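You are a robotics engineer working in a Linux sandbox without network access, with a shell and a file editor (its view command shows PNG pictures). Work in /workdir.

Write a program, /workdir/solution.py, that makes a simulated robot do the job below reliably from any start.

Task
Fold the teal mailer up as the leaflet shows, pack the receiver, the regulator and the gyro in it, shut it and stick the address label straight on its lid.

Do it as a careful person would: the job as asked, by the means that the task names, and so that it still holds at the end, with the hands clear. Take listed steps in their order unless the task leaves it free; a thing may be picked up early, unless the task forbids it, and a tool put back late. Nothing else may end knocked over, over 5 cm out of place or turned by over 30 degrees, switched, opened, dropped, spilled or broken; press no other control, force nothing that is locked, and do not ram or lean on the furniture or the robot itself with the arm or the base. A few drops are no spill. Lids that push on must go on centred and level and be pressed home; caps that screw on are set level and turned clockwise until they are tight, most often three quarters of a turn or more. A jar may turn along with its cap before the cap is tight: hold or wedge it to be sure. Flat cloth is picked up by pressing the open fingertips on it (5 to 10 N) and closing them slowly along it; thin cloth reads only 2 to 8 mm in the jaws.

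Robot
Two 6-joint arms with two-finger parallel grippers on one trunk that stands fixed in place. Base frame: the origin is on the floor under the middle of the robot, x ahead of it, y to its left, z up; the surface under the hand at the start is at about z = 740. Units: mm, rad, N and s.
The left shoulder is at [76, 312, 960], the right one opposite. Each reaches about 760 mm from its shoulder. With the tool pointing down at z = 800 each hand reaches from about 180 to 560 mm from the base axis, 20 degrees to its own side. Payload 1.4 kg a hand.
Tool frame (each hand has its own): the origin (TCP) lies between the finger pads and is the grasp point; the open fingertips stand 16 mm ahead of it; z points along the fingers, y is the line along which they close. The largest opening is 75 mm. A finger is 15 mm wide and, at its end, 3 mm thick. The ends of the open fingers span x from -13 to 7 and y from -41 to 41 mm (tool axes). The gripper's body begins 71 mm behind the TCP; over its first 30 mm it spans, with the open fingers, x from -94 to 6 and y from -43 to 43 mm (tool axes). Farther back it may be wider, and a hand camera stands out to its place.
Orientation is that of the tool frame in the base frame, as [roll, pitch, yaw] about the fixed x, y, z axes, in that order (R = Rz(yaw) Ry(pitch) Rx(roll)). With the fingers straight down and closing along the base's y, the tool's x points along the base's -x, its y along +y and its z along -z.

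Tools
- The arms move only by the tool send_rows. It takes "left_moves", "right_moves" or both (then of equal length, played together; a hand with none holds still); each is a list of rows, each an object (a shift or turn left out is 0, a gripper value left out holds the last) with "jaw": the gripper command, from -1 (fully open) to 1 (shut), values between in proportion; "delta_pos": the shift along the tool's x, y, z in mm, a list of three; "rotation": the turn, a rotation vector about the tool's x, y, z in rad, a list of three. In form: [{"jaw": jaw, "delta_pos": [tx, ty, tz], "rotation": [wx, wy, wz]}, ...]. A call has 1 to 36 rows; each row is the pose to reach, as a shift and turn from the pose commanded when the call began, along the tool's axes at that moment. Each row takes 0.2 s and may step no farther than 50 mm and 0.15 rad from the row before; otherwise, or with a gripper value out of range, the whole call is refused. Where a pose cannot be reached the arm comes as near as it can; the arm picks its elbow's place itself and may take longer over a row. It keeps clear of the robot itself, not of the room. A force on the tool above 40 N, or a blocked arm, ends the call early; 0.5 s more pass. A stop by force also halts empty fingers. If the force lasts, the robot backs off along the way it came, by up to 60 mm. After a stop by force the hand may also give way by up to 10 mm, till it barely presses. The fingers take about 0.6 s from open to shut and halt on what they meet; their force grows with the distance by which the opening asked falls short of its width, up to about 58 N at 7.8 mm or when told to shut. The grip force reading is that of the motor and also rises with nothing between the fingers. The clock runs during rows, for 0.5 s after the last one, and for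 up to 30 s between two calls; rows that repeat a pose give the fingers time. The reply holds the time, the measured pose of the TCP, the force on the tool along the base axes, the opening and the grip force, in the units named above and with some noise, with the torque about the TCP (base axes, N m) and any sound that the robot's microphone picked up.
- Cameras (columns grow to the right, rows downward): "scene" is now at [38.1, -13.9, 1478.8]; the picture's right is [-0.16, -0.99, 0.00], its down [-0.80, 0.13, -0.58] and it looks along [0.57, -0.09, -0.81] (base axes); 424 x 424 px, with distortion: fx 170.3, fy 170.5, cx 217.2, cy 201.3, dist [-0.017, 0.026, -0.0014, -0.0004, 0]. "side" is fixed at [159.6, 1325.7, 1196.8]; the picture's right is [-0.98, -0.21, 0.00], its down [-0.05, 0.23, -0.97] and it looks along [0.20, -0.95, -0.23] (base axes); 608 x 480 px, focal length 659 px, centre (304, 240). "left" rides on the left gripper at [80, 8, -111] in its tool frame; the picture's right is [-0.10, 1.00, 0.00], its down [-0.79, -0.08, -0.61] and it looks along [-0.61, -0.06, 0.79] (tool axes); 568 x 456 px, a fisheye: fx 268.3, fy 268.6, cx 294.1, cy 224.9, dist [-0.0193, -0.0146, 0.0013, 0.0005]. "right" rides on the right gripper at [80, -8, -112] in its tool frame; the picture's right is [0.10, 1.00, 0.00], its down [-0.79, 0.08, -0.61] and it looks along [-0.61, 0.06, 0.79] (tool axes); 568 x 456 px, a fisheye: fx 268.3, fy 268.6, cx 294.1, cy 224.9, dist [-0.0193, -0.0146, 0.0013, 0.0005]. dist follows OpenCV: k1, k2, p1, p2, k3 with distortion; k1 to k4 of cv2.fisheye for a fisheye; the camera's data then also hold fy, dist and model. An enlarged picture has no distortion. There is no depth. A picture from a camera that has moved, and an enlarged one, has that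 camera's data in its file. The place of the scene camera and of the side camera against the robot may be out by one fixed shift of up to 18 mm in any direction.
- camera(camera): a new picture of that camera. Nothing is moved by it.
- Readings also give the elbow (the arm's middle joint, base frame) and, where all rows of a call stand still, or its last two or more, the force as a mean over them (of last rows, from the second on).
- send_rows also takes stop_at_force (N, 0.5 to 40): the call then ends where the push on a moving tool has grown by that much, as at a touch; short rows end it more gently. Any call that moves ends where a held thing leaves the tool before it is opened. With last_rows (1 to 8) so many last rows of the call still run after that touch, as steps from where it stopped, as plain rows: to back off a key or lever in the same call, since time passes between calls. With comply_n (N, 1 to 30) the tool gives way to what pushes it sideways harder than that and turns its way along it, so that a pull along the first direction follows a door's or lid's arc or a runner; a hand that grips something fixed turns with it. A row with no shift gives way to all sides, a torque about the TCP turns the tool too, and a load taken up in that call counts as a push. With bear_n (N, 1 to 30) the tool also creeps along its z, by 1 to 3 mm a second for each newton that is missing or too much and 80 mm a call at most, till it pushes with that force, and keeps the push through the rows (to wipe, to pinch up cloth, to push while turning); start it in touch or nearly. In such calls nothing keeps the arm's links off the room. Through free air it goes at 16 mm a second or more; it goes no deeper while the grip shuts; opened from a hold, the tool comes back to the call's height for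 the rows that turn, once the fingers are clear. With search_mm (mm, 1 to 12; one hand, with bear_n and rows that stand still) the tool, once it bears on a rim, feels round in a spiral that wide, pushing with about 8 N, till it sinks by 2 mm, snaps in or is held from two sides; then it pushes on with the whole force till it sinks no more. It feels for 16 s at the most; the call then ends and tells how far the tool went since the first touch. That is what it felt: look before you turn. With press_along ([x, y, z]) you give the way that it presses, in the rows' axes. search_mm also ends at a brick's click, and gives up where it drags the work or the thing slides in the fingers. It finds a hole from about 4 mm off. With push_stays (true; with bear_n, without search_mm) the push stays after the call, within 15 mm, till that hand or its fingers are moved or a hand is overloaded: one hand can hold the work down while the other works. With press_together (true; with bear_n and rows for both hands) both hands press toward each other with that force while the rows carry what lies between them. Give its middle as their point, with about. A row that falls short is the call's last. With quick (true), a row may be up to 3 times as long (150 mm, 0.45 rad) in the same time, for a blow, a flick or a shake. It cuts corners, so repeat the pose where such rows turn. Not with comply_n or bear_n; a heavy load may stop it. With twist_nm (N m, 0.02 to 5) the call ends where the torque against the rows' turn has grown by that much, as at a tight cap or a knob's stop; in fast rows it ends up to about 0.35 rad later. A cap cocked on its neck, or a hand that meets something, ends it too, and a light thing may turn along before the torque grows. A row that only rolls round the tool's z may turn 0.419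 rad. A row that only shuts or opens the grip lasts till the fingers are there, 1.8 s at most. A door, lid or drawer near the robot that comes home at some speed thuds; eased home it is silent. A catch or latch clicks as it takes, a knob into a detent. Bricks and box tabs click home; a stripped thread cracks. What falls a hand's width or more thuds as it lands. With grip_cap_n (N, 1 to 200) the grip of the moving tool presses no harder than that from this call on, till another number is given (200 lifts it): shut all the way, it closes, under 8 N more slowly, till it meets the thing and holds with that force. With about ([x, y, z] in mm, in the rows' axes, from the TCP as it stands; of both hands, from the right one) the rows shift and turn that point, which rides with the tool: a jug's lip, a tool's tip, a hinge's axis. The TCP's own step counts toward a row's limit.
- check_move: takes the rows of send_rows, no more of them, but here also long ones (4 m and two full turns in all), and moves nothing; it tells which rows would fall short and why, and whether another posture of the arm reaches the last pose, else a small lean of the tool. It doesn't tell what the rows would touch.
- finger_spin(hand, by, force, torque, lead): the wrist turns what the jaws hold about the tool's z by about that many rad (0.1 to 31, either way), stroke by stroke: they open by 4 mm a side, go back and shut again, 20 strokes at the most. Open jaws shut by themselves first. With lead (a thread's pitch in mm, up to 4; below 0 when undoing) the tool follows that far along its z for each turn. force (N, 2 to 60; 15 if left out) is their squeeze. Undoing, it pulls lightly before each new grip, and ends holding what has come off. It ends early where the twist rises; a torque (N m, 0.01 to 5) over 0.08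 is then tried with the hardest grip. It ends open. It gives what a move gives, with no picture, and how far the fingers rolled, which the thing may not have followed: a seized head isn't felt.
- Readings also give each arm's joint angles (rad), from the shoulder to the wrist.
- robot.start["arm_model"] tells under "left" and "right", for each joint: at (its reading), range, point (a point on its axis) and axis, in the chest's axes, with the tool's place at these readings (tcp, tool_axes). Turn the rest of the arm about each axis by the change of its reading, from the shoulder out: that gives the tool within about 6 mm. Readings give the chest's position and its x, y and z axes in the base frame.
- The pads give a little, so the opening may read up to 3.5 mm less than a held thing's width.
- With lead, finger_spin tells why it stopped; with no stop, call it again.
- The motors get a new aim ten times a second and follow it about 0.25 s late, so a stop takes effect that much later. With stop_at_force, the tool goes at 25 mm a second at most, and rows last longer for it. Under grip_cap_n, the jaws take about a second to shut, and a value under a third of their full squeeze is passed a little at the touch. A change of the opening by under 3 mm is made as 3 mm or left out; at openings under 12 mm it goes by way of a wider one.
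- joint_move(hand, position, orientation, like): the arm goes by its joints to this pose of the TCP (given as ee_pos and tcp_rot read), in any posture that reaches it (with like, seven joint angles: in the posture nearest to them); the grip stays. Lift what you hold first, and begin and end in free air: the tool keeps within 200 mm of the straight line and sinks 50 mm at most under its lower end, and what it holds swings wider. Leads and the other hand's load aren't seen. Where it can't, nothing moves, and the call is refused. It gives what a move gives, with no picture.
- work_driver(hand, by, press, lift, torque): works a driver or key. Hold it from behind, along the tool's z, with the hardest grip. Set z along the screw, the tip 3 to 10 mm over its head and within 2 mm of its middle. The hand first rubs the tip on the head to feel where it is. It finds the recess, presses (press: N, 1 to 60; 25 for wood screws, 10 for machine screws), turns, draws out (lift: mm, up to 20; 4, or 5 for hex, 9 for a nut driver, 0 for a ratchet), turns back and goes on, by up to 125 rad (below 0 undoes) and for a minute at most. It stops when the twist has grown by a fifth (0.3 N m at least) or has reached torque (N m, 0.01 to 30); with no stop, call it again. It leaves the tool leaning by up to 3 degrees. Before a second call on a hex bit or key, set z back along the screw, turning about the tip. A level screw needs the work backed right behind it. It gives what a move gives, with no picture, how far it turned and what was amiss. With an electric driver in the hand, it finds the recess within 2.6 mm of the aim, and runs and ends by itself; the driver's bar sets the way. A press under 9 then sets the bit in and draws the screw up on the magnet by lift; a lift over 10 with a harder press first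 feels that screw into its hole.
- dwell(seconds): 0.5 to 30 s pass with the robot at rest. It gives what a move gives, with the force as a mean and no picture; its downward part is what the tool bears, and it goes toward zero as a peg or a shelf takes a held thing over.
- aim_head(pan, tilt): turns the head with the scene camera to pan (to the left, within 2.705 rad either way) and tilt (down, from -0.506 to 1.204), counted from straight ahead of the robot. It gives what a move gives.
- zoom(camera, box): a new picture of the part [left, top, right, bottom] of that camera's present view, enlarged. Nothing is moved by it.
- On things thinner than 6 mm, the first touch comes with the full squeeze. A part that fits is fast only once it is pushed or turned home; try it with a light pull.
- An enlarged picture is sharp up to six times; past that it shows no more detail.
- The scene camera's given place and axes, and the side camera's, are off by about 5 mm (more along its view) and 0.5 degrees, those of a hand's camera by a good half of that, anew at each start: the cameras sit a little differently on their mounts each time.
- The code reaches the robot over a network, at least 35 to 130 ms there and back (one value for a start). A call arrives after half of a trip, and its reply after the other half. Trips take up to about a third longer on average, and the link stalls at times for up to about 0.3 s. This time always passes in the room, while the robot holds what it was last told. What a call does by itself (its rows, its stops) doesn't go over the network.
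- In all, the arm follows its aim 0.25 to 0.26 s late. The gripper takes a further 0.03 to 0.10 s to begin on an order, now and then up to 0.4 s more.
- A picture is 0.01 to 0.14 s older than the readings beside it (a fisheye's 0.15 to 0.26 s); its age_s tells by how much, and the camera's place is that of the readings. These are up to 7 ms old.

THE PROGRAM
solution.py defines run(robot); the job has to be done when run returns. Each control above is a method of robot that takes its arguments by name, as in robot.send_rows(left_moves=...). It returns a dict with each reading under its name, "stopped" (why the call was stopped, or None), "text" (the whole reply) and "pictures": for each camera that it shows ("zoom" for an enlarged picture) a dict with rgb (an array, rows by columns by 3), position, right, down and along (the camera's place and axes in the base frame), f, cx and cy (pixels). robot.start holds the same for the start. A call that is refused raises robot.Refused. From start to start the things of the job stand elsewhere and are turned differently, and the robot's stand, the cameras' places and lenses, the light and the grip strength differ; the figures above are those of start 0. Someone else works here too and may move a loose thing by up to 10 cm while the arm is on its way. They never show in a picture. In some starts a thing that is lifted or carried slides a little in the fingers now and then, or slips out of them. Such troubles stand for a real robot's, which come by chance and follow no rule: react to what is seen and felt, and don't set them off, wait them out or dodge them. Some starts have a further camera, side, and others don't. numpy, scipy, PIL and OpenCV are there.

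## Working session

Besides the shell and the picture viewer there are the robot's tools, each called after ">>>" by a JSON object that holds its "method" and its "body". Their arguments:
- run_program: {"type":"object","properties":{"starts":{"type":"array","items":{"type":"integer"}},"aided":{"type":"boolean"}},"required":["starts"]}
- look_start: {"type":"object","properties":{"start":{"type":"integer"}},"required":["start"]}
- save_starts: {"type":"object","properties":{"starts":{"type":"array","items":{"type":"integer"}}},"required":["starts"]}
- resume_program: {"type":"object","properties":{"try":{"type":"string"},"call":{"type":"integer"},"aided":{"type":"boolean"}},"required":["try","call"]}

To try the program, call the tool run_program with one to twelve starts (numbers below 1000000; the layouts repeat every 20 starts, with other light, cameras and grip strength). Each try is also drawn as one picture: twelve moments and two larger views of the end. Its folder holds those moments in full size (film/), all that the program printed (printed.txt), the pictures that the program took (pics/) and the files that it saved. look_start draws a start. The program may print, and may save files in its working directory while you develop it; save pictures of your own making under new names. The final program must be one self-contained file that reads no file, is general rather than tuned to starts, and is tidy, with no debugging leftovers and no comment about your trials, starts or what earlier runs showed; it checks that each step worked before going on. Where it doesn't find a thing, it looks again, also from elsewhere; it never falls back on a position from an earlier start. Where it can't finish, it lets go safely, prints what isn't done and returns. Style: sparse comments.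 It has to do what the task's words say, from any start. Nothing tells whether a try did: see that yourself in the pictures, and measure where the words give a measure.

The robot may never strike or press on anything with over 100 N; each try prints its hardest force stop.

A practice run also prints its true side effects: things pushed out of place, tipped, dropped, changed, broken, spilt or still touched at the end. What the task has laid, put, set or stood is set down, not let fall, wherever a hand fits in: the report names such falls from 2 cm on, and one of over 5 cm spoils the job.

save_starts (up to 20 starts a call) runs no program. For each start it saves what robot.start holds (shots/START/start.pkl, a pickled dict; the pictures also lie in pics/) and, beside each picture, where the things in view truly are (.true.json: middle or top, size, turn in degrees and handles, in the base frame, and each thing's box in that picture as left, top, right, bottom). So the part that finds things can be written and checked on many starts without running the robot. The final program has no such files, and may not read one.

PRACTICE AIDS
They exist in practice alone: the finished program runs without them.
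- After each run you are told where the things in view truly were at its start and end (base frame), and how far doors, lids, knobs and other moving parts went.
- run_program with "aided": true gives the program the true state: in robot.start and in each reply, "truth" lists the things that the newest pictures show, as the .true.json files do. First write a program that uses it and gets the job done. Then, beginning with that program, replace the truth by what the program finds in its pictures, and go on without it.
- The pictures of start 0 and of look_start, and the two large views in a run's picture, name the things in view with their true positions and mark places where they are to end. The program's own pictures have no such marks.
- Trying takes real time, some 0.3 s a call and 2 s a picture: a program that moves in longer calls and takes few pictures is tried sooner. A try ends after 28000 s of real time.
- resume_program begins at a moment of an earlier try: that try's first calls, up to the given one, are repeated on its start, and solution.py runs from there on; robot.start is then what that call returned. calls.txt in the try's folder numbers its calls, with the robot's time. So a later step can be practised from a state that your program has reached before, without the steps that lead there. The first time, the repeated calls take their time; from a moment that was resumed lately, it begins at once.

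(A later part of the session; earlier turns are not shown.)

>>> {"method": "run_program", "body": {"starts": [140,142,143,148,149,150,151,155,158,159,216,217]}}

```text
start 140: the program ran to its end; ended at 836 s after 390 calls; force stops 0; side effects: none; picture: runs/122_start140/film.png
truly, at the start (base frame, mm): teal mailer middle [334.0, -87.0, 741.0], turned -80.0 degrees; receiver middle [533.0, 291.0, 752.0], turned 17.0 degrees; teal mailer inside top [338.0, -87.0, 743.0], turned -80.0 degrees; regulator middle [559.0, 221.0, 753.0], turned 24.0 degrees; gyro middle [507.0, 362.0, 752.0], turned 26.0 degrees; address label middle [354.0, -434.0, 815.0], turned -109.0 degrees; sunscreen middle [315.0, 535.0, 781.0], turned -100.0 degrees; teal mailer front wall middle [248.0, -103.0, 741.0], turned to -0.0 degrees (shut 90.0, open 0.0); teal mailer back wall middle [421.0, -72.0, 741.0], turned to -0.0 degrees (shut 90.0, open 0.0); teal mailer left outer wall middle [312.0, 36.0, 741.0], turned to -0.0 degrees (shut 90.0, open 0.0); teal mailer left front ear middle [228.0, 10.0, 741.0], turned to -0.0 degrees (shut 90.0, open 0.0); stopwatch middle [314.0, 616.0, 748.0], turned -75.0 degrees; teal mailer right outer wall middle [357.0, -210.0, 741.0], turned to -0.0 degrees (shut 90.0, open 0.0); teal mailer left back ear middle [399.0, 41.0, 741.0], turned to 0.0 degrees (shut 90.0, open 0.0); teal mailer right front ear middle [270.0, -216.0, 741.0], turned to -0.0 degrees (shut 90.0, open 0.0); teal mailer left wall top middle [305.0, 70.0, 741.0], turned to 0.0 degrees (shut 90.0, open 0.0)
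truly, at the end (base frame, mm): teal mailer middle [363.0, -3.0, 741.0], turned -90.0 degrees; receiver middle [362.0, -4.0, 751.0], turned -2.0 degrees; teal mailer inside top [367.0, -3.0, 743.0], turned -90.0 degrees; regulator middle [355.0, 49.0, 752.0], turned 1.0 degrees; gyro middle [353.0, -50.0, 751.0], turned -4.0 degrees; address label middle [364.0, -1.0, 804.0], turned -91.0 degrees; sunscreen middle [315.0, 535.0, 781.0], turned -100.0 degrees; label feeder middle [399.0, -450.0, 777.0], turned -110.0 degrees; stopwatch middle [314.0, 616.0, 748.0], turned -75.0 degrees; field tray middle [445.0, 580.0, 755.0], turned 0.0 degrees; teal mailer right wall top middle [363.0, -93.0, 804.0], turned to 92.3 degrees (shut 90.0, open 0.0); teal mailer right front ear middle [331.0, -93.0, 772.0], turned to 89.5 degrees (shut 90.0, open 0.0); teal mailer left wall top middle [363.0, 88.0, 804.0], turned to 92.8 degrees (shut 90.0, open 0.0); teal mailer right outer wall middle [363.0, -96.0, 773.0], turned to 89.6 degrees (shut 90.0, open 0.0); teal mailer left front ear middle [332.0, 88.0, 772.0], turned to 89.7 degrees (shut 90.0, open 0.0); teal mailer right inner wall middle [363.0, -89.0, 773.0], turned to 87.0 degrees (shut 90.0, open 0.0)
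truly, parts that move: teal mailer front wall turns from 90 (shut) to 0 (open) degrees: -0 at the start, -0 to 136.7 on the way, 89.3 at the end; teal mailer back wall turns from 90 (shut) to 0 (open) degrees: -0 at the start, -0 to 149.1 on the way, 91 at the end; teal mailer left outer wall turns from 90 (shut) to 0 (open) degrees: -0 at the start, -0.3 to 90.6 on the way, 89.6 at the end; teal mailer left front ear turns from 90 (shut) to 0 (open) degrees: -0 at the start, -4 to 169 on the way, 89.7 at the end; teal mailer right outer wall turns from 90 (shut) to 0 (open) degrees: -0 at the start, -0 to 90.6 on the way, 89.6 at the end; teal mailer left back ear turns from 90 (shut) to 0 (open) degrees: 0 at the start, -12.9 to 155.5 on the way, 89.5 at the end; teal mailer right front ear turns from 90 (shut) to 0 (open) degrees: -0 at the start, -4 to 170.9 on the way, 89.5 at the end; teal mailer left wall top turns from 90 (shut) to 0 (open) degrees: 0 at the start, -0.4 to 97.9 on the way, 92.8 at the end
Trying again: the label was missed.
The mailer is folded, packed, shut and labelled.

start 142: the program ran to its end; ended at 775 s after 350 calls; force stops 0; side effects: none; picture: runs/122_start142/film.png
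truly, at the start (base frame, mm): teal mailer middle [294.0, -36.0, 741.0], turned -70.0 degrees; receiver middle [483.0, 345.0, 752.0], turned 46.0 degrees; teal mailer inside top [298.0, -34.0, 743.0], turned -70.0 degrees; regulator middle [540.0, 296.0, 753.0], turned 53.0 degrees; gyro middle [426.0, 394.0, 752.0], turned 55.0 degrees; address label middle [249.0, -356.0, 815.0], turned -93.0 degrees; teal mailer front wall middle [212.0, -65.0, 741.0], turned to 0.0 degrees (shut 90.0, open 0.0); sunscreen middle [215.0, 585.0, 781.0], turned -100.0 degrees; teal mailer left outer wall middle [252.0, 82.0, 741.0], turned to -0.0 degrees (shut 90.0, open 0.0); teal mailer back wall middle [377.0, -6.0, 741.0], turned to -0.0 degrees (shut 90.0, open 0.0); teal mailer left front ear middle [174.0, 44.0, 741.0], turned to -0.0 degrees (shut 90.0, open 0.0); teal mailer left wall top middle [241.0, 115.0, 741.0], turned to 0.0 degrees (shut 90.0, open 0.0); teal mailer left back ear middle [337.0, 102.0, 741.0], turned to 0.0 degrees (shut 90.0, open 0.0); teal mailer right outer wall middle [336.0, -153.0, 741.0], turned to -0.0 degrees (shut 90.0, open 0.0); teal mailer right front ear middle [251.0, -173.0, 741.0], turned to -0.0 degrees (shut 90.0, open 0.0); teal mailer right back ear middle [415.0, -115.0, 741.0], turned to 0.0 degrees (shut 90.0, open 0.0)
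truly, at the end (base frame, mm): teal mailer middle [382.0, -12.0, 741.0], turned -91.0 degrees; receiver middle [378.0, -14.0, 751.0], turned -3.0 degrees; teal mailer inside top [386.0, -12.0, 743.0], turned -91.0 degrees; regulator middle [378.0, 39.0, 752.0], turned -2.0 degrees; gyro middle [371.0, -59.0, 751.0], turned -3.0 degrees; address label middle [383.0, -12.0, 804.0], turned -91.0 degrees; label feeder middle [297.0, -358.0, 777.0], turned -92.0 degrees; sunscreen middle [215.0, 585.0, 781.0], turned -100.0 degrees; field tray middle [345.0, 630.0, 755.0], turned 0.0 degrees; spares tray middle [484.0, 346.0, 746.0], turned 49.0 degrees; stopwatch middle [214.0, 666.0, 748.0], turned -75.0 degrees; teal mailer right wall top middle [380.0, -102.0, 804.0], turned to 92.5 degrees (shut 90.0, open 0.0); teal mailer right front ear middle [348.0, -101.0, 772.0], turned to 89.5 degrees (shut 90.0, open 0.0); teal mailer right outer wall middle [380.0, -105.0, 773.0], turned to 89.6 degrees (shut 90.0, open 0.0); teal mailer left wall top middle [383.0, 79.0, 804.0], turned to 93.0 degrees (shut 90.0, open 0.0); teal mailer right inner wall middle [380.0, -98.0, 773.0], turned to 86.8 degrees (shut 90.0, open 0.0)
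truly, parts that move: teal mailer front wall turns from 90 (shut) to 0 (open) degrees: 0 at the start, 0 to 136.7 on the way, 89.4 at the end; teal mailer left outer wall turns from 90 (shut) to 0 (open) degrees: -0 at the start, -0.3 to 90.6 on the way, 89.6 at the end; teal mailer back wall turns from 90 (shut) to 0 (open) degrees: -0 at the start, -0.1 to 147.6 on the way, 91 at the end; teal mailer left front ear turns from 90 (shut) to 0 (open) degrees: -0 at the start, -4 to 169.8 on the way, 89.9 at the end; teal mailer left wall top turns from 90 (shut) to 0 (open) degrees: 0 at the start, -0.8 to 98.2 on the way, 93 at the end; teal mailer left back ear turns from 90 (shut) to 0 (open) degrees: 0 at the start, -10.4 to 150.8 on the way, 89.5 at the end; teal mailer right outer wall turns from 90 (shut) to 0 (open) degrees: -0 at the start, -0 to 90.6 on the way, 89.6 at the end; teal mailer right front ear turns from 90 (shut) to 0 (open) degrees: -0 at the start, -4 to 170.1 on the way, 89.5 at the end
The mailer is folded, packed, shut and labelled.

start 143: the program ran to its end; ended at 821 s after 361 calls; force stops 0; side effects: none; picture: runs/122_start143/film.png
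truly, at the start (base frame, mm): teal mailer middle [259.0, 39.0, 741.0], turned -109.0 degrees; receiver middle [484.0, 353.0, 752.0], turned 71.0 degrees; teal mailer inside top [263.0, 38.0, 743.0], turned -109.0 degrees; regulator middle [556.0, 332.0, 753.0], turned 78.0 degrees; gyro middle [412.0, 373.0, 752.0], turned 80.0 degrees; address label middle [272.0, -309.0, 815.0], turned -116.0 degrees; teal mailer right outer wall middle [218.0, -79.0, 741.0], turned to -0.0 degrees (shut 90.0, open 0.0); teal mailer back wall middle [343.0, 10.0, 741.0], turned to -0.0 degrees (shut 90.0, open 0.0); teal mailer right back ear middle [304.0, -98.0, 741.0], turned to 0.0 degrees (shut 90.0, open 0.0); teal mailer right wall top middle [207.0, -112.0, 741.0], turned to 0.0 degrees (shut 90.0, open 0.0); teal mailer front wall middle [177.0, 68.0, 741.0], turned to 0.0 degrees (shut 90.0, open 0.0); teal mailer right front ear middle [140.0, -41.0, 741.0], turned to -0.0 degrees (shut 90.0, open 0.0); teal mailer right inner wall middle [196.0, -144.0, 741.0], turned to 0.0 degrees (shut 90.0, open 0.0); teal mailer right lid wing middle [390.0, -118.0, 741.0], turned to 0.0 degrees (shut 90.0, open 0.0); teal mailer lid middle [424.0, -18.0, 741.0], turned to -0.0 degrees (shut 90.0, open 0.0); teal mailer left back ear middle [379.0, 119.0, 741.0], turned to 0.0 degrees (shut 90.0, open 0.0)
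truly, at the end (base frame, mm): teal mailer middle [374.0, 26.0, 741.0], turned -86.0 degrees; receiver middle [368.0, 30.0, 751.0], turned 3.0 degrees; teal mailer inside top [378.0, 26.0, 743.0], turned -86.0 degrees; regulator middle [368.0, 79.0, 752.0], turned 3.0 degrees; gyro middle [367.0, -21.0, 751.0], turned 2.0 degrees; address label middle [371.0, 21.0, 804.0], turned -87.0 degrees; label feeder middle [315.0, -330.0, 777.0], turned -116.0 degrees; sunscreen middle [215.0, 635.0, 781.0], turned -100.0 degrees; spares tray middle [483.0, 354.0, 746.0], turned 74.0 degrees; teal mailer left wall top middle [368.0, 116.0, 804.0], turned to 92.8 degrees (shut 90.0, open 0.0); teal mailer left front ear middle [336.0, 114.0, 772.0], turned to 90.0 degrees (shut 90.0, open 0.0); teal mailer left outer wall middle [368.0, 119.0, 773.0], turned to 89.6 degrees (shut 90.0, open 0.0); teal mailer left inner wall middle [368.0, 112.0, 773.0], turned to 86.6 degrees (shut 90.0, open 0.0); teal mailer left lid wing middle [370.0, 105.0, 779.0], turned to 98.3 degrees (shut 90.0, open 0.0); field tray middle [345.0, 680.0, 755.0], turned 0.0 degrees; teal mailer left back ear middle [399.0, 118.0, 771.0], turned to 89.5 degrees (shut 90.0, open 0.0)
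truly, parts that move: teal mailer right outer wall turns from 90 (shut) to 0 (open) degrees: -0 at the start, -0 to 90.6 on the way, 89.6 at the end; teal mailer back wall turns from 90 (shut) to 0 (open) degrees: -0 at the start, -0.1 to 148.7 on the way, 91 at the end; teal mailer right back ear turns from 90 (shut) to 0 (open) degrees: 0 at the start, -29.2 to 171.9 on the way, 89.5 at the end; teal mailer right wall top turns from 90 (shut) to 0 (open) degrees: 0 at the start, 0 to 98.8 on the way, 91.8 at the end; teal mailer front wall turns from 90 (shut) to 0 (open) degrees: 0 at the start, 0 to 136.2 on the way, 89.4 at the end; teal mailer right front ear turns from 90 (shut) to 0 (open) degrees: -0 at the start, -3.2 to 168.4 on the way, 89.5 at the end; teal mailer right inner wall turns from 90 (shut) to 0 (open) degrees: 0 at the start, 0 to 109.7 on the way, 87.5 at the end; teal mailer right lid wing turns from 90 (shut) to 0 (open) degrees: 0 at the start, -28.6 to 172 on the way, 97.8 at the end
The mailer is folded, packed, shut and labelled.

start 148: the program ran to its end; ended at 791 s after 356 calls; force stops 0; side effects: none; picture: runs/122_start148/film.png
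truly, at the start (base frame, mm): teal mailer middle [263.0, 9.0, 741.0], turned -109.0 degrees; receiver middle [463.0, 336.0, 752.0], turned 171.0 degrees; teal mailer inside top [267.0, 8.0, 743.0], turned -109.0 degrees; regulator middle [470.0, 411.0, 753.0], turned 178.0 degrees; gyro middle [455.0, 262.0, 752.0], turned -180.0 degrees; address label middle [327.0, -410.0, 815.0], turned -106.0 degrees; teal mailer back wall middle [347.0, -20.0, 741.0], turned to -0.0 degrees (shut 90.0, open 0.0); teal mailer right outer wall middle [222.0, -109.0, 741.0], turned to -0.0 degrees (shut 90.0, open 0.0); teal mailer right back ear middle [307.0, -128.0, 741.0], turned to 0.0 degrees (shut 90.0, open 0.0); teal mailer right wall top middle [211.0, -142.0, 741.0], turned to 0.0 degrees (shut 90.0, open 0.0); teal mailer front wall middle [180.0, 38.0, 741.0], turned to 0.0 degrees (shut 90.0, open 0.0); teal mailer left inner wall middle [327.0, 193.0, 741.0], turned to 0.0 degrees (shut 90.0, open 0.0); teal mailer left wall top middle [316.0, 160.0, 741.0], turned to 0.0 degrees (shut 90.0, open 0.0); teal mailer right front ear middle [144.0, -71.0, 741.0], turned to -0.0 degrees (shut 90.0, open 0.0); teal mailer lid middle [428.0, -48.0, 741.0], turned to -0.0 degrees (shut 90.0, open 0.0); teal mailer left outer wall middle [304.0, 127.0, 741.0], turned to -0.0 degrees (shut 90.0, open 0.0)
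truly, at the end (base frame, mm): teal mailer middle [379.0, -4.0, 741.0], turned -92.0 degrees; receiver middle [372.0, -4.0, 751.0], turned 177.0 degrees; teal mailer inside top [383.0, -5.0, 743.0], turned -92.0 degrees; regulator middle [373.0, 44.0, 752.0], turned 178.0 degrees; gyro middle [364.0, -53.0, 751.0], turned 176.0 degrees; address label middle [375.0, -7.0, 804.0], turned -93.0 degrees; label feeder middle [373.0, -423.0, 777.0], turned -106.0 degrees; sunscreen middle [215.0, 585.0, 781.0], turned -100.0 degrees; spares tray middle [465.0, 341.0, 746.0], turned 174.0 degrees; field tray middle [345.0, 630.0, 755.0], turned 0.0 degrees; stopwatch middle [214.0, 666.0, 748.0], turned -75.0 degrees; teal mailer right wall top middle [376.0, -95.0, 804.0], turned to 92.8 degrees (shut 90.0, open 0.0); teal mailer right front ear middle [344.0, -93.0, 772.0], turned to 89.5 degrees (shut 90.0, open 0.0); teal mailer right outer wall middle [376.0, -98.0, 773.0], turned to 89.6 degrees (shut 90.0, open 0.0); teal mailer right inner wall middle [376.0, -91.0, 773.0], turned to 86.5 degrees (shut 90.0, open 0.0); teal mailer right lid wing middle [377.0, -83.0, 779.0], turned to 97.9 degrees (shut 90.0, open 0.0)
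truly, parts that move: teal mailer back wall turns from 90 (shut) to 0 (open) degrees: -0 at the start, -0.1 to 147.2 on the way, 91.1 at the end; teal mailer right outer wall turns from 90 (shut) to 0 (open) degrees: -0 at the start, -0 to 90.6 on the way, 89.6 at the end; teal mailer right back ear turns from 90 (shut) to 0 (open) degrees: 0 at the start, -25.5 to 166.8 on the way, 89.5 at the end; teal mailer right wall top turns from 90 (shut) to 0 (open) degrees: 0 at the start, -0.1 to 98.7 on the way, 92.8 at the end; teal mailer front wall turns from 90 (shut) to 0 (open) degrees: 0 at the start, 0 to 136.1 on the way, 89.3 at the end; teal mailer left inner wall turns from 90 (shut) to 0 (open) degrees: 0 at the start, 0 to 108.2 on the way, 86.5 at the end; teal mailer left wall top turns from 90 (shut) to 0 (open) degrees: 0 at the start, -0.3 to 97.2 on the way, 92.8 at the end; teal mailer right front ear turns from 90 (shut) to 0 (open) degrees: -0 at the start, -3 to 170.8 on the way, 89.5 at the end
The mailer is folded, packed, shut and labelled.

start 149: the program ran to its end; ended at 833 s after 373 calls; force stops 0; side effects: none; picture: runs/122_start149/film.png
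truly, at the start (base frame, mm): teal mailer middle [394.0, 142.0, 741.0], turned -101.0 degrees; receiver middle [649.0, 411.0, 752.0], turned -37.0 degrees; teal mailer inside top [398.0, 141.0, 743.0], turned -101.0 degrees; regulator middle [607.0, 350.0, 753.0], turned -30.0 degrees; gyro middle [691.0, 473.0, 752.0], turned -28.0 degrees; address label middle [433.0, -299.0, 815.0], turned -89.0 degrees; teal mailer right front ear middle [286.0, 46.0, 741.0], turned to -0.0 degrees (shut 90.0, open 0.0); teal mailer right wall top middle [362.0, -15.0, 741.0], turned to 0.0 degrees (shut 90.0, open 0.0); teal mailer right inner wall middle [355.0, -49.0, 741.0], turned to 0.0 degrees (shut 90.0, open 0.0); teal mailer right outer wall middle [369.0, 19.0, 741.0], turned to -0.0 degrees (shut 90.0, open 0.0); teal mailer left front ear middle [332.0, 272.0, 741.0], turned to -0.0 degrees (shut 90.0, open 0.0); teal mailer front wall middle [308.0, 159.0, 741.0], turned to 0.0 degrees (shut 90.0, open 0.0); teal mailer right back ear middle [456.0, 12.0, 741.0], turned to 0.0 degrees (shut 90.0, open 0.0); teal mailer left outer wall middle [419.0, 264.0, 741.0], turned to -0.0 degrees (shut 90.0, open 0.0); teal mailer left wall top middle [426.0, 298.0, 741.0], turned to 0.0 degrees (shut 90.0, open 0.0); teal mailer left inner wall middle [433.0, 332.0, 741.0], turned to 0.0 degrees (shut 90.0, open 0.0)
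truly, at the end (base frame, mm): teal mailer middle [373.0, 44.0, 741.0], turned -88.0 degrees; receiver middle [363.0, 46.0, 751.0], turned 1.0 degrees; teal mailer inside top [377.0, 45.0, 743.0], turned -88.0 degrees; regulator middle [363.0, 99.0, 752.0], turned 6.0 degrees; gyro middle [358.0, -7.0, 751.0], turned 1.0 degrees; address label middle [368.0, 37.0, 804.0], turned -93.0 degrees; label feeder middle [482.0, -299.0, 777.0], turned -89.0 degrees; teal mailer left wall top middle [371.0, 135.0, 804.0], turned to 93.0 degrees (shut 90.0, open 0.0); teal mailer left front ear middle [339.0, 133.0, 772.0], turned to 89.8 degrees (shut 90.0, open 0.0); teal mailer left outer wall middle [371.0, 138.0, 773.0], turned to 89.6 degrees (shut 90.0, open 0.0); teal mailer left inner wall middle [371.0, 131.0, 773.0], turned to 86.4 degrees (shut 90.0, open 0.0); teal mailer left lid wing middle [372.0, 123.0, 779.0], turned to 97.9 degrees (shut 90.0, open 0.0); teal mailer left back ear middle [402.0, 135.0, 771.0], turned to 89.5 degrees (shut 90.0, open 0.0); teal mailer front wall middle [317.0, 43.0, 773.0], turned to 89.3 degrees (shut 90.0, open 0.0); teal mailer tuck flap middle [320.0, 43.0, 772.0], turned to 88.2 degrees (shut 90.0, open 0.0); teal mailer right wall top middle [376.0, -46.0, 804.0], turned to 92.6 degrees (shut 90.0, open 0.0)
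truly, parts that move: teal mailer right front ear turns from 90 (shut) to 0 (open) degrees: -0 at the start, -3.8 to 169.9 on the way, 89.5 at the end; teal mailer right wall top turns from 90 (shut) to 0 (open) degrees: 0 at the start, 0 to 98.1 on the way, 92.6 at the end; teal mailer right inner wall turns from 90 (shut) to 0 (open) degrees: 0 at the start, -0.1 to 105.3 on the way, 86.8 at the end; teal mailer right outer wall turns from 90 (shut) to 0 (open) degrees: -0 at the start, -0 to 90.6 on the way, 89.6 at the end; teal mailer left front ear turns from 90 (shut) to 0 (open) degrees: -0 at the start, -3.8 to 169.8 on the way, 89.8 at the end; teal mailer front wall turns from 90 (shut) to 0 (open) degrees: 0 at the start, -0.1 to 136.6 on the way, 89.3 at the end; teal mailer right back ear turns from 90 (shut) to 0 (open) degrees: 0 at the start, -26.1 to 170.2 on the way, 89.5 at the end; teal mailer left outer wall turns from 90 (shut) to 0 (open) degrees: -0 at the start, -0.3 to 90.6 on the way, 89.6 at the end
The mailer is folded, packed, shut and labelled.

start 150: the program ran to its end; ended at 774 s after 359 calls; force stops 0; side effects: none; picture: runs/122_start150/film.png
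truly, at the start (base frame, mm): teal mailer middle [356.0, -23.0, 741.0], turned -76.0 degrees; receiver middle [542.0, 322.0, 752.0], turned -159.0 degrees; teal mailer inside top [360.0, -22.0, 743.0], turned -76.0 degrees; regulator middle [512.0, 390.0, 753.0], turned -152.0 degrees; gyro middle [572.0, 253.0, 752.0], turned -150.0 degrees; address label middle [371.0, -451.0, 815.0], turned -122.0 degrees; teal mailer right front ear middle [300.0, -156.0, 741.0], turned to -0.0 degrees (shut 90.0, open 0.0); teal mailer right outer wall middle [386.0, -145.0, 741.0], turned to -0.0 degrees (shut 90.0, open 0.0); teal mailer front wall middle [271.0, -45.0, 741.0], turned to 0.0 degrees (shut 90.0, open 0.0); teal mailer right wall top middle [394.0, -179.0, 741.0], turned to 0.0 degrees (shut 90.0, open 0.0); teal mailer right inner wall middle [403.0, -212.0, 741.0], turned to 0.0 degrees (shut 90.0, open 0.0); sunscreen middle [315.0, 535.0, 781.0], turned -100.0 degrees; teal mailer right back ear middle [468.0, -114.0, 741.0], turned to 0.0 degrees (shut 90.0, open 0.0); teal mailer back wall middle [441.0, -2.0, 741.0], turned to -0.0 degrees (shut 90.0, open 0.0); teal mailer left front ear middle [244.0, 67.0, 741.0], turned to -0.0 degrees (shut 90.0, open 0.0); stopwatch middle [314.0, 616.0, 748.0], turned -75.0 degrees
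truly, at the end (base frame, mm): teal mailer middle [371.0, -10.0, 741.0], turned -91.0 degrees; receiver middle [363.0, -6.0, 751.0], turned 179.0 degrees; teal mailer inside top [375.0, -10.0, 743.0], turned -91.0 degrees; regulator middle [365.0, 41.0, 752.0], turned -180.0 degrees; gyro middle [362.0, -57.0, 751.0], turned 178.0 degrees; address label middle [369.0, -12.0, 804.0], turned -94.0 degrees; sunscreen middle [315.0, 535.0, 781.0], turned -100.0 degrees; label feeder middle [412.0, -477.0, 777.0], turned -122.0 degrees; stopwatch middle [314.0, 616.0, 748.0], turned -75.0 degrees; field tray middle [445.0, 580.0, 755.0], turned 0.0 degrees; teal mailer right wall top middle [371.0, -100.0, 804.0], turned to 91.9 degrees (shut 90.0, open 0.0); teal mailer right front ear middle [339.0, -99.0, 772.0], turned to 89.5 degrees (shut 90.0, open 0.0); teal mailer right outer wall middle [371.0, -103.0, 773.0], turned to 89.6 degrees (shut 90.0, open 0.0); teal mailer left wall top middle [372.0, 81.0, 804.0], turned to 92.9 degrees (shut 90.0, open 0.0); teal mailer right inner wall middle [371.0, -96.0, 773.0], turned to 87.4 degrees (shut 90.0, open 0.0); teal mailer right lid wing middle [372.0, -91.0, 779.0], turned to 92.3 degrees (shut 90.0, open 0.0)
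truly, parts that move: teal mailer right front ear turns from 90 (shut) to 0 (open) degrees: -0 at the start, -3.8 to 170.6 on the way, 89.5 at the end; teal mailer right outer wall turns from 90 (shut) to 0 (open) degrees: -0 at the start, -0 to 90.6 on the way, 89.6 at the end; teal mailer front wall turns from 90 (shut) to 0 (open) degrees: 0 at the start, 0 to 136.6 on the way, 89.2 at the end; teal mailer right wall top turns from 90 (shut) to 0 (open) degrees: 0 at the start, -0.1 to 98.1 on the way, 91.9 at the end; teal mailer right inner wall turns from 90 (shut) to 0 (open) degrees: 0 at the start, -0.1 to 108.9 on the way, 87.4 at the end; teal mailer right back ear turns from 90 (shut) to 0 (open) degrees: 0 at the start, -28.9 to 166.7 on the way, 89.5 at the end; teal mailer back wall turns from 90 (shut) to 0 (open) degrees: -0 at the start, -0 to 148.7 on the way, 91.2 at the end; teal mailer left front ear turns from 90 (shut) to 0 (open) degrees: -0 at the start, -3.8 to 170.8 on the way, 89.8 at the end
The mailer is folded, packed, shut and labelled.

start 151: the program ran to its end; ended at 891 s after 413 calls; force stops 0; side effects: none; picture: runs/122_start151/film.png
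truly, at the start (base frame, mm): teal mailer middle [333.0, 47.0, 741.0], turned -114.0 degrees; receiver middle [554.0, 412.0, 752.0], turned -102.0 degrees; teal mailer inside top [337.0, 45.0, 743.0], turned -114.0 degrees; regulator middle [480.0, 424.0, 753.0], turned -95.0 degrees; gyro middle [628.0, 400.0, 752.0], turned -93.0 degrees; address label middle [359.0, -356.0, 815.0], turned -70.0 degrees; teal mailer right outer wall middle [282.0, -67.0, 741.0], turned to -0.0 degrees (shut 90.0, open 0.0); teal mailer right front ear middle [207.0, -22.0, 741.0], turned to -0.0 degrees (shut 90.0, open 0.0); teal mailer right wall top middle [268.0, -99.0, 741.0], turned to 0.0 degrees (shut 90.0, open 0.0); teal mailer right inner wall middle [254.0, -130.0, 741.0], turned to 0.0 degrees (shut 90.0, open 0.0); teal mailer front wall middle [253.0, 83.0, 741.0], turned to 0.0 degrees (shut 90.0, open 0.0); sunscreen middle [265.0, 635.0, 781.0], turned -100.0 degrees; teal mailer right back ear middle [365.0, -94.0, 741.0], turned to 0.0 degrees (shut 90.0, open 0.0); teal mailer back wall middle [414.0, 11.0, 741.0], turned to -0.0 degrees (shut 90.0, open 0.0); teal mailer right lid wing middle [450.0, -121.0, 741.0], turned to 0.0 degrees (shut 90.0, open 0.0); teal mailer left front ear middle [302.0, 187.0, 741.0], turned to -0.0 degrees (shut 90.0, open 0.0)
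truly, at the end (base frame, mm): teal mailer middle [369.0, 18.0, 741.0], turned -89.0 degrees; receiver middle [363.0, 19.0, 751.0], turned -179.0 degrees; teal mailer inside top [373.0, 18.0, 743.0], turned -89.0 degrees; regulator middle [364.0, 68.0, 752.0], turned -180.0 degrees; gyro middle [362.0, -29.0, 751.0], turned -180.0 degrees; address label middle [374.0, 15.0, 804.0], turned -90.0 degrees; label feeder middle [406.0, -353.0, 777.0], turned -61.0 degrees; sunscreen middle [265.0, 635.0, 781.0], turned -100.0 degrees; teal mailer left wall top middle [368.0, 108.0, 804.0], turned to 92.8 degrees (shut 90.0, open 0.0); teal mailer left front ear middle [336.0, 108.0, 772.0], turned to 89.9 degrees (shut 90.0, open 0.0); teal mailer left outer wall middle [368.0, 112.0, 773.0], turned to 89.6 degrees (shut 90.0, open 0.0); teal mailer left inner wall middle [368.0, 105.0, 773.0], turned to 86.5 degrees (shut 90.0, open 0.0); teal mailer left lid wing middle [369.0, 98.0, 779.0], turned to 96.4 degrees (shut 90.0, open 0.0); stopwatch middle [264.0, 716.0, 748.0], turned -75.0 degrees; teal mailer right wall top middle [370.0, -72.0, 804.0], turned to 92.7 degrees (shut 90.0, open 0.0); teal mailer left back ear middle [399.0, 109.0, 771.0], turned to 89.5 degrees (shut 90.0, open 0.0)
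truly, parts that move: teal mailer right outer wall turns from 90 (shut) to 0 (open) degrees: -0 at the start, -0 to 90.7 on the way, 89.6 at the end; teal mailer right front ear turns from 90 (shut) to 0 (open) degrees: -0 at the start, -4.3 to 170.9 on the way, 89.5 at the end; teal mailer right wall top turns from 90 (shut) to 0 (open) degrees: 0 at the start, 0 to 98.2 on the way, 92.7 at the end; teal mailer right inner wall turns from 90 (shut) to 0 (open) degrees: 0 at the start, 0 to 110.4 on the way, 86.6 at the end; teal mailer front wall turns from 90 (shut) to 0 (open) degrees: 0 at the start, 0 to 136.9 on the way, 89.4 at the end; teal mailer right back ear turns from 90 (shut) to 0 (open) degrees: 0 at the start, -27.1 to 172 on the way, 89.5 at the end; teal mailer back wall turns from 90 (shut) to 0 (open) degrees: -0 at the start, -0.1 to 147.8 on the way, 91 at the end; teal mailer right lid wing turns from 90 (shut) to 0 (open) degrees: 0 at the start, -30.3 to 172 on the way, 97.8 at the end
Trying again: the label was missed.
Trying again: the label was missed.
The mailer is folded, packed, shut and labelled.

start 155: the program ran to its end; ended at 821 s after 361 calls; force stops 0; side effects: none; picture: runs/122_start155/film.png
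truly, at the start (base frame, mm): teal mailer middle [257.0, -3.0, 741.0], turned -98.0 degrees; receiver middle [355.0, 417.0, 752.0], turned -84.0 degrees; teal mailer inside top [261.0, -3.0, 743.0], turned -98.0 degrees; regulator middle [281.0, 406.0, 753.0], turned -77.0 degrees; gyro middle [430.0, 428.0, 752.0], turned -75.0 degrees; address label middle [252.0, -333.0, 815.0], turned -98.0 degrees; teal mailer back wall middle [344.0, -14.0, 741.0], turned to -0.0 degrees (shut 90.0, open 0.0); teal mailer front wall middle [170.0, 9.0, 741.0], turned to 0.0 degrees (shut 90.0, open 0.0); teal mailer left outer wall middle [273.0, 121.0, 741.0], turned to -0.0 degrees (shut 90.0, open 0.0); teal mailer left back ear middle [358.0, 100.0, 741.0], turned to 0.0 degrees (shut 90.0, open 0.0); teal mailer left front ear middle [186.0, 123.0, 741.0], turned to -0.0 degrees (shut 90.0, open 0.0); teal mailer left wall top middle [278.0, 156.0, 741.0], turned to 0.0 degrees (shut 90.0, open 0.0); teal mailer right outer wall middle [240.0, -127.0, 741.0], turned to -0.0 degrees (shut 90.0, open 0.0); teal mailer right back ear middle [327.0, -128.0, 741.0], turned to 0.0 degrees (shut 90.0, open 0.0); teal mailer lid middle [430.0, -26.0, 741.0], turned to -0.0 degrees (shut 90.0, open 0.0); teal mailer right front ear middle [155.0, -105.0, 741.0], turned to -0.0 degrees (shut 90.0, open 0.0)
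truly, at the end (base frame, mm): teal mailer middle [377.0, 3.0, 741.0], turned -91.0 degrees; receiver middle [370.0, 4.0, 751.0], turned 178.0 degrees; teal mailer inside top [381.0, 3.0, 743.0], turned -91.0 degrees; regulator middle [370.0, 55.0, 752.0], turned 179.0 degrees; gyro middle [366.0, -45.0, 751.0], turned 176.0 degrees; address label middle [376.0, -1.0, 804.0], turned -92.0 degrees; label feeder middle [300.0, -340.0, 777.0], turned -98.0 degrees; spares tray middle [354.0, 418.0, 746.0], turned -81.0 degrees; sunscreen middle [215.0, 635.0, 781.0], turned -100.0 degrees; teal mailer right wall top middle [376.0, -88.0, 804.0], turned to 92.6 degrees (shut 90.0, open 0.0); teal mailer left wall top middle [379.0, 93.0, 804.0], turned to 92.7 degrees (shut 90.0, open 0.0); field tray middle [345.0, 680.0, 755.0], turned 0.0 degrees; teal mailer left front ear middle [347.0, 93.0, 772.0], turned to 89.7 degrees (shut 90.0, open 0.0); teal mailer right front ear middle [344.0, -87.0, 772.0], turned to 89.5 degrees (shut 90.0, open 0.0); teal mailer right outer wall middle [375.0, -91.0, 773.0], turned to 89.6 degrees (shut 90.0, open 0.0); teal mailer left outer wall middle [379.0, 96.0, 773.0], turned to 89.6 degrees (shut 90.0, open 0.0)
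truly, parts that move: teal mailer back wall turns from 90 (shut) to 0 (open) degrees: -0 at the start, -0 to 147.5 on the way, 91 at the end; teal mailer front wall turns from 90 (shut) to 0 (open) degrees: 0 at the start, 0 to 136.8 on the way, 89.3 at the end; teal mailer left outer wall turns from 90 (shut) to 0 (open) degrees: -0 at the start, -0.2 to 90.7 on the way, 89.6 at the end; teal mailer left back ear turns from 90 (shut) to 0 (open) degrees: 0 at the start, -10.3 to 146.3 on the way, 89.5 at the end; teal mailer left front ear turns from 90 (shut) to 0 (open) degrees: -0 at the start, -4.2 to 171.4 on the way, 89.7 at the end; teal mailer left wall top turns from 90 (shut) to 0 (open) degrees: 0 at the start, -0.3 to 94.8 on the way, 92.7 at the end; teal mailer right outer wall turns from 90 (shut) to 0 (open) degrees: -0 at the start, -0 to 90.6 on the way, 89.6 at the end; teal mailer right back ear turns from 90 (shut) to 0 (open) degrees: 0 at the start, -26.3 to 172 on the way, 89.5 at the end
The mailer is folded, packed, shut and labelled.

start 158: the program ran to its end; ended at 791 s after 361 calls; force stops 0; side effects: none; picture: runs/122_start158/film.png
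truly, at the start (base frame, mm): teal mailer middle [311.0, -14.0, 741.0], turned -72.0 degrees; receiver middle [422.0, 374.0, 752.0], turned -10.0 degrees; teal mailer inside top [315.0, -13.0, 743.0], turned -72.0 degrees; regulator middle [412.0, 300.0, 753.0], turned -3.0 degrees; gyro middle [432.0, 449.0, 752.0], turned -1.0 degrees; address label middle [358.0, -368.0, 815.0], turned -70.0 degrees; sunscreen middle [265.0, 585.0, 781.0], turned -100.0 degrees; teal mailer front wall middle [227.0, -40.0, 741.0], turned to 0.0 degrees (shut 90.0, open 0.0); teal mailer back wall middle [395.0, 13.0, 741.0], turned to -0.0 degrees (shut 90.0, open 0.0); teal mailer left front ear middle [194.0, 69.0, 741.0], turned to -0.0 degrees (shut 90.0, open 0.0); teal mailer left outer wall middle [273.0, 105.0, 741.0], turned to -0.0 degrees (shut 90.0, open 0.0); teal mailer right front ear middle [263.0, -150.0, 741.0], turned to -0.0 degrees (shut 90.0, open 0.0); teal mailer right outer wall middle [349.0, -133.0, 741.0], turned to -0.0 degrees (shut 90.0, open 0.0); stopwatch middle [264.0, 666.0, 748.0], turned -75.0 degrees; teal mailer left wall top middle [263.0, 138.0, 741.0], turned to 0.0 degrees (shut 90.0, open 0.0); teal mailer left back ear middle [359.0, 122.0, 741.0], turned to 0.0 degrees (shut 90.0, open 0.0)
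truly, at the end (base frame, mm): teal mailer middle [378.0, 5.0, 741.0], turned -90.0 degrees; receiver middle [372.0, 5.0, 751.0], turned 0.0 degrees; teal mailer inside top [382.0, 5.0, 743.0], turned -90.0 degrees; regulator middle [371.0, 55.0, 752.0], turned 0.0 degrees; gyro middle [371.0, -43.0, 751.0], turned -2.0 degrees; address label middle [383.0, 5.0, 804.0], turned -90.0 degrees; label feeder middle [403.0, -352.0, 777.0], turned -69.0 degrees; sunscreen middle [265.0, 585.0, 781.0], turned -100.0 degrees; spares tray middle [422.0, 373.0, 746.0], turned -7.0 degrees; stopwatch middle [264.0, 666.0, 748.0], turned -75.0 degrees; field tray middle [395.0, 630.0, 755.0], turned 0.0 degrees; teal mailer right wall top middle [378.0, -86.0, 804.0], turned to 92.6 degrees (shut 90.0, open 0.0); teal mailer left wall top middle [377.0, 95.0, 804.0], turned to 92.8 degrees (shut 90.0, open 0.0); teal mailer right front ear middle [346.0, -86.0, 772.0], turned to 89.5 degrees (shut 90.0, open 0.0); teal mailer left front ear middle [345.0, 94.0, 772.0], turned to 89.9 degrees (shut 90.0, open 0.0); teal mailer right outer wall middle [378.0, -89.0, 773.0], turned to 89.6 degrees (shut 90.0, open 0.0)
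truly, parts that move: teal mailer front wall turns from 90 (shut) to 0 (open) degrees: 0 at the start, 0 to 136.4 on the way, 89.4 at the end; teal mailer back wall turns from 90 (shut) to 0 (open) degrees: -0 at the start, -0 to 147.3 on the way, 91 at the end; teal mailer left front ear turns from 90 (shut) to 0 (open) degrees: -0 at the start, -3.6 to 166.5 on the way, 89.9 at the end; teal mailer left outer wall turns from 90 (shut) to 0 (open) degrees: -0 at the start, -0.4 to 90.6 on the way, 89.6 at the end; teal mailer right front ear turns from 90 (shut) to 0 (open) degrees: -0 at the start, -3.6 to 170.4 on the way, 89.5 at the end; teal mailer right outer wall turns from 90 (shut) to 0 (open) degrees: -0 at the start, -0 to 90.6 on the way, 89.6 at the end; teal mailer left wall top turns from 90 (shut) to 0 (open) degrees: 0 at the start, -0.3 to 97.5 on the way, 92.8 at the end; teal mailer left back ear turns from 90 (shut) to 0 (open) degrees: 0 at the start, -10.3 to 149.5 on the way, 89.5 at the end
The mailer is folded, packed, shut and labelled.

start 159: the program ran to its end; ended at 331 s after 172 calls; force stops 1, the hardest at 40 N; side effects: none; picture: runs/122_start159/film.png
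truly, at the start (base frame, mm): teal mailer middle [281.0, 49.0, 741.0], turned -76.0 degrees; receiver middle [439.0, 394.0, 752.0], turned 28.0 degrees; teal mailer inside top [285.0, 50.0, 743.0], turned -76.0 degrees; regulator middle [477.0, 329.0, 753.0], turned 35.0 degrees; gyro middle [400.0, 458.0, 752.0], turned 37.0 degrees; address label middle [305.0, -338.0, 815.0], turned -80.0 degrees; teal mailer left inner wall middle [235.0, 237.0, 741.0], turned to 0.0 degrees (shut 90.0, open 0.0); teal mailer left wall top middle [244.0, 204.0, 741.0], turned to 0.0 degrees (shut 90.0, open 0.0); teal mailer left back ear middle [338.0, 181.0, 741.0], turned to 0.0 degrees (shut 90.0, open 0.0); teal mailer left outer wall middle [252.0, 170.0, 741.0], turned to -0.0 degrees (shut 90.0, open 0.0); teal mailer front wall middle [196.0, 28.0, 741.0], turned to 0.0 degrees (shut 90.0, open 0.0); teal mailer left lid wing middle [426.0, 192.0, 741.0], turned to 0.0 degrees (shut 90.0, open 0.0); teal mailer right outer wall middle [311.0, -73.0, 741.0], turned to -0.0 degrees (shut 90.0, open 0.0); teal mailer back wall middle [367.0, 70.0, 741.0], turned to -0.0 degrees (shut 90.0, open 0.0); teal mailer right front ear middle [224.0, -83.0, 741.0], turned to -0.0 degrees (shut 90.0, open 0.0); teal mailer right wall top middle [319.0, -106.0, 741.0], turned to 0.0 degrees (shut 90.0, open 0.0)
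truly, at the end (base frame, mm): teal mailer middle [391.0, -7.0, 741.0], turned -90.0 degrees; receiver middle [439.0, 394.0, 752.0], turned 28.0 degrees; teal mailer inside top [395.0, -7.0, 743.0], turned -90.0 degrees; regulator middle [477.0, 329.0, 753.0], turned 35.0 degrees; gyro middle [400.0, 458.0, 752.0], turned 37.0 degrees; address label middle [305.0, -338.0, 815.0], turned -80.0 degrees; label feeder middle [353.0, -330.0, 777.0], turned -80.0 degrees; teal mailer right lid wing middle [456.0, -112.0, 860.0], turned to -0.2 degrees (shut 90.0, open 0.0); teal mailer left lid wing middle [454.0, 98.0, 860.0], turned to 0.0 degrees (shut 90.0, open 0.0); teal mailer right inner wall middle [392.0, -201.0, 742.0], turned to -0.0 degrees (shut 90.0, open 0.0); teal mailer left wall top middle [390.0, 83.0, 806.0], turned to 69.5 degrees (shut 90.0, open 0.0); teal mailer right front ear middle [333.0, -123.0, 772.0], turned to -1.1 degrees (shut 90.0, open 0.0); teal mailer right wall top middle [392.0, -167.0, 742.0], turned to -0.0 degrees (shut 90.0, open 0.0); teal mailer left outer wall middle [390.0, 86.0, 773.0], turned to 89.8 degrees (shut 90.0, open 0.0); teal mailer left front ear middle [357.0, 83.0, 773.0], turned to 89.5 degrees (shut 90.0, open 0.0); teal mailer right outer wall middle [392.0, -132.0, 742.0], turned to 0.3 degrees (shut 90.0, open 0.0)
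truly, parts that move: teal mailer left inner wall turns from 90 (shut) to 0 (open) degrees: 0 at the start, 0 to 109.9 on the way, 109.2 at the end; teal mailer left wall top turns from 90 (shut) to 0 (open) degrees: 0 at the start, -0.3 to 96.2 on the way, 69.5 at the end; teal mailer left back ear turns from 90 (shut) to 0 (open) degrees: 0 at the start, -10.5 to 146.4 on the way, 89.5 at the end; teal mailer left outer wall turns from 90 (shut) to 0 (open) degrees: -0 at the start, -0.1 to 90.7 on the way, 89.8 at the end; teal mailer front wall turns from 90 (shut) to 0 (open) degrees: 0 at the start, 0 to 136.2 on the way, 87.1 at the end; teal mailer left lid wing turns from 90 (shut) to 0 (open) degrees: 0 at the start, 0 to 0 on the way, 0 at the end; teal mailer right outer wall turns from 90 (shut) to 0 (open) degrees: -0 at the start, -0 to 2.5 on the way, 0.3 at the end; teal mailer back wall turns from 90 (shut) to 0 (open) degrees: -0 at the start, -0.1 to 147.8 on the way, 85.8 at the end
Trying again: a hand ran into something.
Trying again: the mailer is not in sight.
Stopped: the mailer is not in sight. Not done: the left side, the right side, packing the parts, the right wing, the left wing and the tuck flap, shutting the lid, the label

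start 216: the program ran to its end; ended at 796 s after 360 calls; force stops 0; side effects: none; picture: runs/122_start216/film.png
truly, at the start (base frame, mm): teal mailer middle [277.0, -100.0, 741.0], turned -113.0 degrees; receiver middle [254.0, 297.0, 752.0], turned 0.0 degrees; teal mailer inside top [280.0, -101.0, 743.0], turned -113.0 degrees; regulator middle [258.0, 222.0, 753.0], turned 7.0 degrees; gyro middle [250.0, 372.0, 752.0], turned 9.0 degrees; address label middle [306.0, -448.0, 815.0], turned -115.0 degrees; teal mailer front wall middle [196.0, -65.0, 741.0], turned to 0.0 degrees (shut 90.0, open 0.0); teal mailer left inner wall middle [354.0, 78.0, 741.0], turned to 0.0 degrees (shut 90.0, open 0.0); teal mailer left wall top middle [340.0, 47.0, 741.0], turned to 0.0 degrees (shut 90.0, open 0.0); teal mailer left outer wall middle [326.0, 15.0, 741.0], turned to -0.0 degrees (shut 90.0, open 0.0); teal mailer left front ear middle [243.0, 40.0, 741.0], turned to -0.0 degrees (shut 90.0, open 0.0); teal mailer back wall middle [358.0, -135.0, 741.0], turned to -0.0 degrees (shut 90.0, open 0.0); teal mailer left back ear middle [402.0, -29.0, 741.0], turned to 0.0 degrees (shut 90.0, open 0.0); spares tray middle [254.0, 297.0, 746.0], turned 3.0 degrees; teal mailer right outer wall middle [227.0, -215.0, 741.0], turned to -0.0 degrees (shut 90.0, open 0.0); teal mailer right front ear middle [152.0, -171.0, 741.0], turned to -0.0 degrees (shut 90.0, open 0.0)
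truly, at the end (base frame, mm): teal mailer middle [373.0, -13.0, 741.0], turned -93.0 degrees; receiver middle [370.0, -9.0, 751.0], turned -1.0 degrees; teal mailer inside top [377.0, -13.0, 743.0], turned -93.0 degrees; regulator middle [357.0, 39.0, 752.0], turned -4.0 degrees; gyro middle [358.0, -60.0, 751.0], turned -1.0 degrees; address label middle [375.0, -17.0, 804.0], turned -92.0 degrees; label feeder middle [350.0, -468.0, 777.0], turned -115.0 degrees; sunscreen middle [215.0, 535.0, 781.0], turned -100.0 degrees; spares tray middle [253.0, 292.0, 746.0], turned 3.0 degrees; field tray middle [345.0, 580.0, 755.0], turned 0.0 degrees; stopwatch middle [214.0, 616.0, 748.0], turned -75.0 degrees; teal mailer right wall top middle [369.0, -103.0, 804.0], turned to 92.4 degrees (shut 90.0, open 0.0); teal mailer left wall top middle [378.0, 77.0, 804.0], turned to 92.6 degrees (shut 90.0, open 0.0); teal mailer right outer wall middle [369.0, -107.0, 773.0], turned to 89.6 degrees (shut 90.0, open 0.0); teal mailer left front ear middle [346.0, 78.0, 772.0], turned to 90.0 degrees (shut 90.0, open 0.0); teal mailer right inner wall middle [369.0, -100.0, 773.0], turned to 87.0 degrees (shut 90.0, open 0.0)
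truly, parts that move: teal mailer front wall turns from 90 (shut) to 0 (open) degrees: 0 at the start, 0 to 136.7 on the way, 89.4 at the end; teal mailer left inner wall turns from 90 (shut) to 0 (open) degrees: 0 at the start, 0 to 110.4 on the way, 86.7 at the end; teal mailer left wall top turns from 90 (shut) to 0 (open) degrees: 0 at the start, -0.3 to 98.6 on the way, 92.6 at the end; teal mailer left outer wall turns from 90 (shut) to 0 (open) degrees: -0 at the start, -0.2 to 90.6 on the way, 89.6 at the end; teal mailer left front ear turns from 90 (shut) to 0 (open) degrees: -0 at the start, -4.1 to 169.5 on the way, 90 at the end; teal mailer back wall turns from 90 (shut) to 0 (open) degrees: -0 at the start, -0 to 148.6 on the way, 90.9 at the end; teal mailer left back ear turns from 90 (shut) to 0 (open) degrees: 0 at the start, -12.1 to 148.4 on the way, 89.5 at the end; teal mailer right outer wall turns from 90 (shut) to 0 (open) degrees: -0 at the start, -0 to 90.6 on the way, 89.6 at the end
The mailer is folded, packed, shut and labelled.

start 217: the program ran to its end; ended at 846 s after 375 calls; force stops 0; side effects: none; picture: runs/122_start217/film.png
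truly, at the start (base frame, mm): teal mailer middle [348.0, -40.0, 741.0], turned -73.0 degrees; receiver middle [559.0, 240.0, 752.0], turned -84.0 degrees; teal mailer inside top [351.0, -39.0, 743.0], turned -73.0 degrees; regulator middle [485.0, 229.0, 753.0], turned -77.0 degrees; gyro middle [633.0, 252.0, 752.0], turned -75.0 degrees; address label middle [351.0, -458.0, 815.0], turned -88.0 degrees; sunscreen middle [315.0, 535.0, 781.0], turned -100.0 degrees; stopwatch middle [314.0, 616.0, 748.0], turned -75.0 degrees; teal mailer front wall middle [264.0, -65.0, 741.0], turned to 0.0 degrees (shut 90.0, open 0.0); teal mailer right front ear middle [298.0, -175.0, 741.0], turned to -0.0 degrees (shut 90.0, open 0.0); teal mailer right outer wall middle [384.0, -160.0, 741.0], turned to -0.0 degrees (shut 90.0, open 0.0); teal mailer right wall top middle [394.0, -193.0, 741.0], turned to 0.0 degrees (shut 90.0, open 0.0); field tray middle [445.0, 580.0, 755.0], turned 0.0 degrees; teal mailer back wall middle [432.0, -14.0, 741.0], turned to -0.0 degrees (shut 90.0, open 0.0); teal mailer right back ear middle [464.0, -125.0, 741.0], turned to 0.0 degrees (shut 90.0, open 0.0); teal mailer right inner wall middle [404.0, -226.0, 741.0], turned to 0.0 degrees (shut 90.0, open 0.0)
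truly, at the end (base frame, mm): teal mailer middle [362.0, -8.0, 741.0], turned -91.0 degrees; receiver middle [358.0, -6.0, 751.0], turned -2.0 degrees; teal mailer inside top [366.0, -8.0, 743.0], turned -91.0 degrees; regulator middle [359.0, 42.0, 752.0], turned -3.0 degrees; gyro middle [359.0, -58.0, 751.0], turned -2.0 degrees; address label middle [364.0, -10.0, 804.0], turned -91.0 degrees; sunscreen middle [315.0, 535.0, 781.0], turned -100.0 degrees; label feeder middle [399.0, -457.0, 777.0], turned -88.0 degrees; stopwatch middle [314.0, 616.0, 748.0], turned -75.0 degrees; field tray middle [445.0, 580.0, 755.0], turned 0.0 degrees; teal mailer right wall top middle [360.0, -98.0, 804.0], turned to 92.3 degrees (shut 90.0, open 0.0); teal mailer right front ear middle [328.0, -97.0, 772.0], turned to 89.5 degrees (shut 90.0, open 0.0); teal mailer right outer wall middle [360.0, -101.0, 773.0], turned to 89.6 degrees (shut 90.0, open 0.0); teal mailer left wall top middle [364.0, 83.0, 804.0], turned to 92.9 degrees (shut 90.0, open 0.0); teal mailer right inner wall middle [360.0, -94.0, 773.0], turned to 87.1 degrees (shut 90.0, open 0.0); teal mailer left front ear middle [332.0, 83.0, 772.0], turned to 89.9 degrees (shut 90.0, open 0.0)
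truly, parts that move: teal mailer front wall turns from 90 (shut) to 0 (open) degrees: 0 at the start, 0 to 136.8 on the way, 89.3 at the end; teal mailer right front ear turns from 90 (shut) to 0 (open) degrees: -0 at the start, -4.2 to 171.1 on the way, 89.5 at the end; teal mailer right outer wall turns from 90 (shut) to 0 (open) degrees: -0 at the start, -0 to 90.6 on the way, 89.6 at the end; teal mailer right wall top turns from 90 (shut) to 0 (open) degrees: 0 at the start, -0.1 to 98.2 on the way, 92.3 at the end; teal mailer back wall turns from 90 (shut) to 0 (open) degrees: -0 at the start, -0 to 148.6 on the way, 91 at the end; teal mailer right back ear turns from 90 (shut) to 0 (open) degrees: 0 at the start, -28.8 to 168.4 on the way, 89.5 at the end; teal mailer right inner wall turns from 90 (shut) to 0 (open) degrees: 0 at the start, -0.1 to 104.1 on the way, 87.1 at the end; teal mailer left inner wall turns from 90 (shut) to 0 (open) degrees: 0 at the start, 0 to 107.8 on the way, 86.5 at the end
The mailer is folded, packed, shut and labelled.
```

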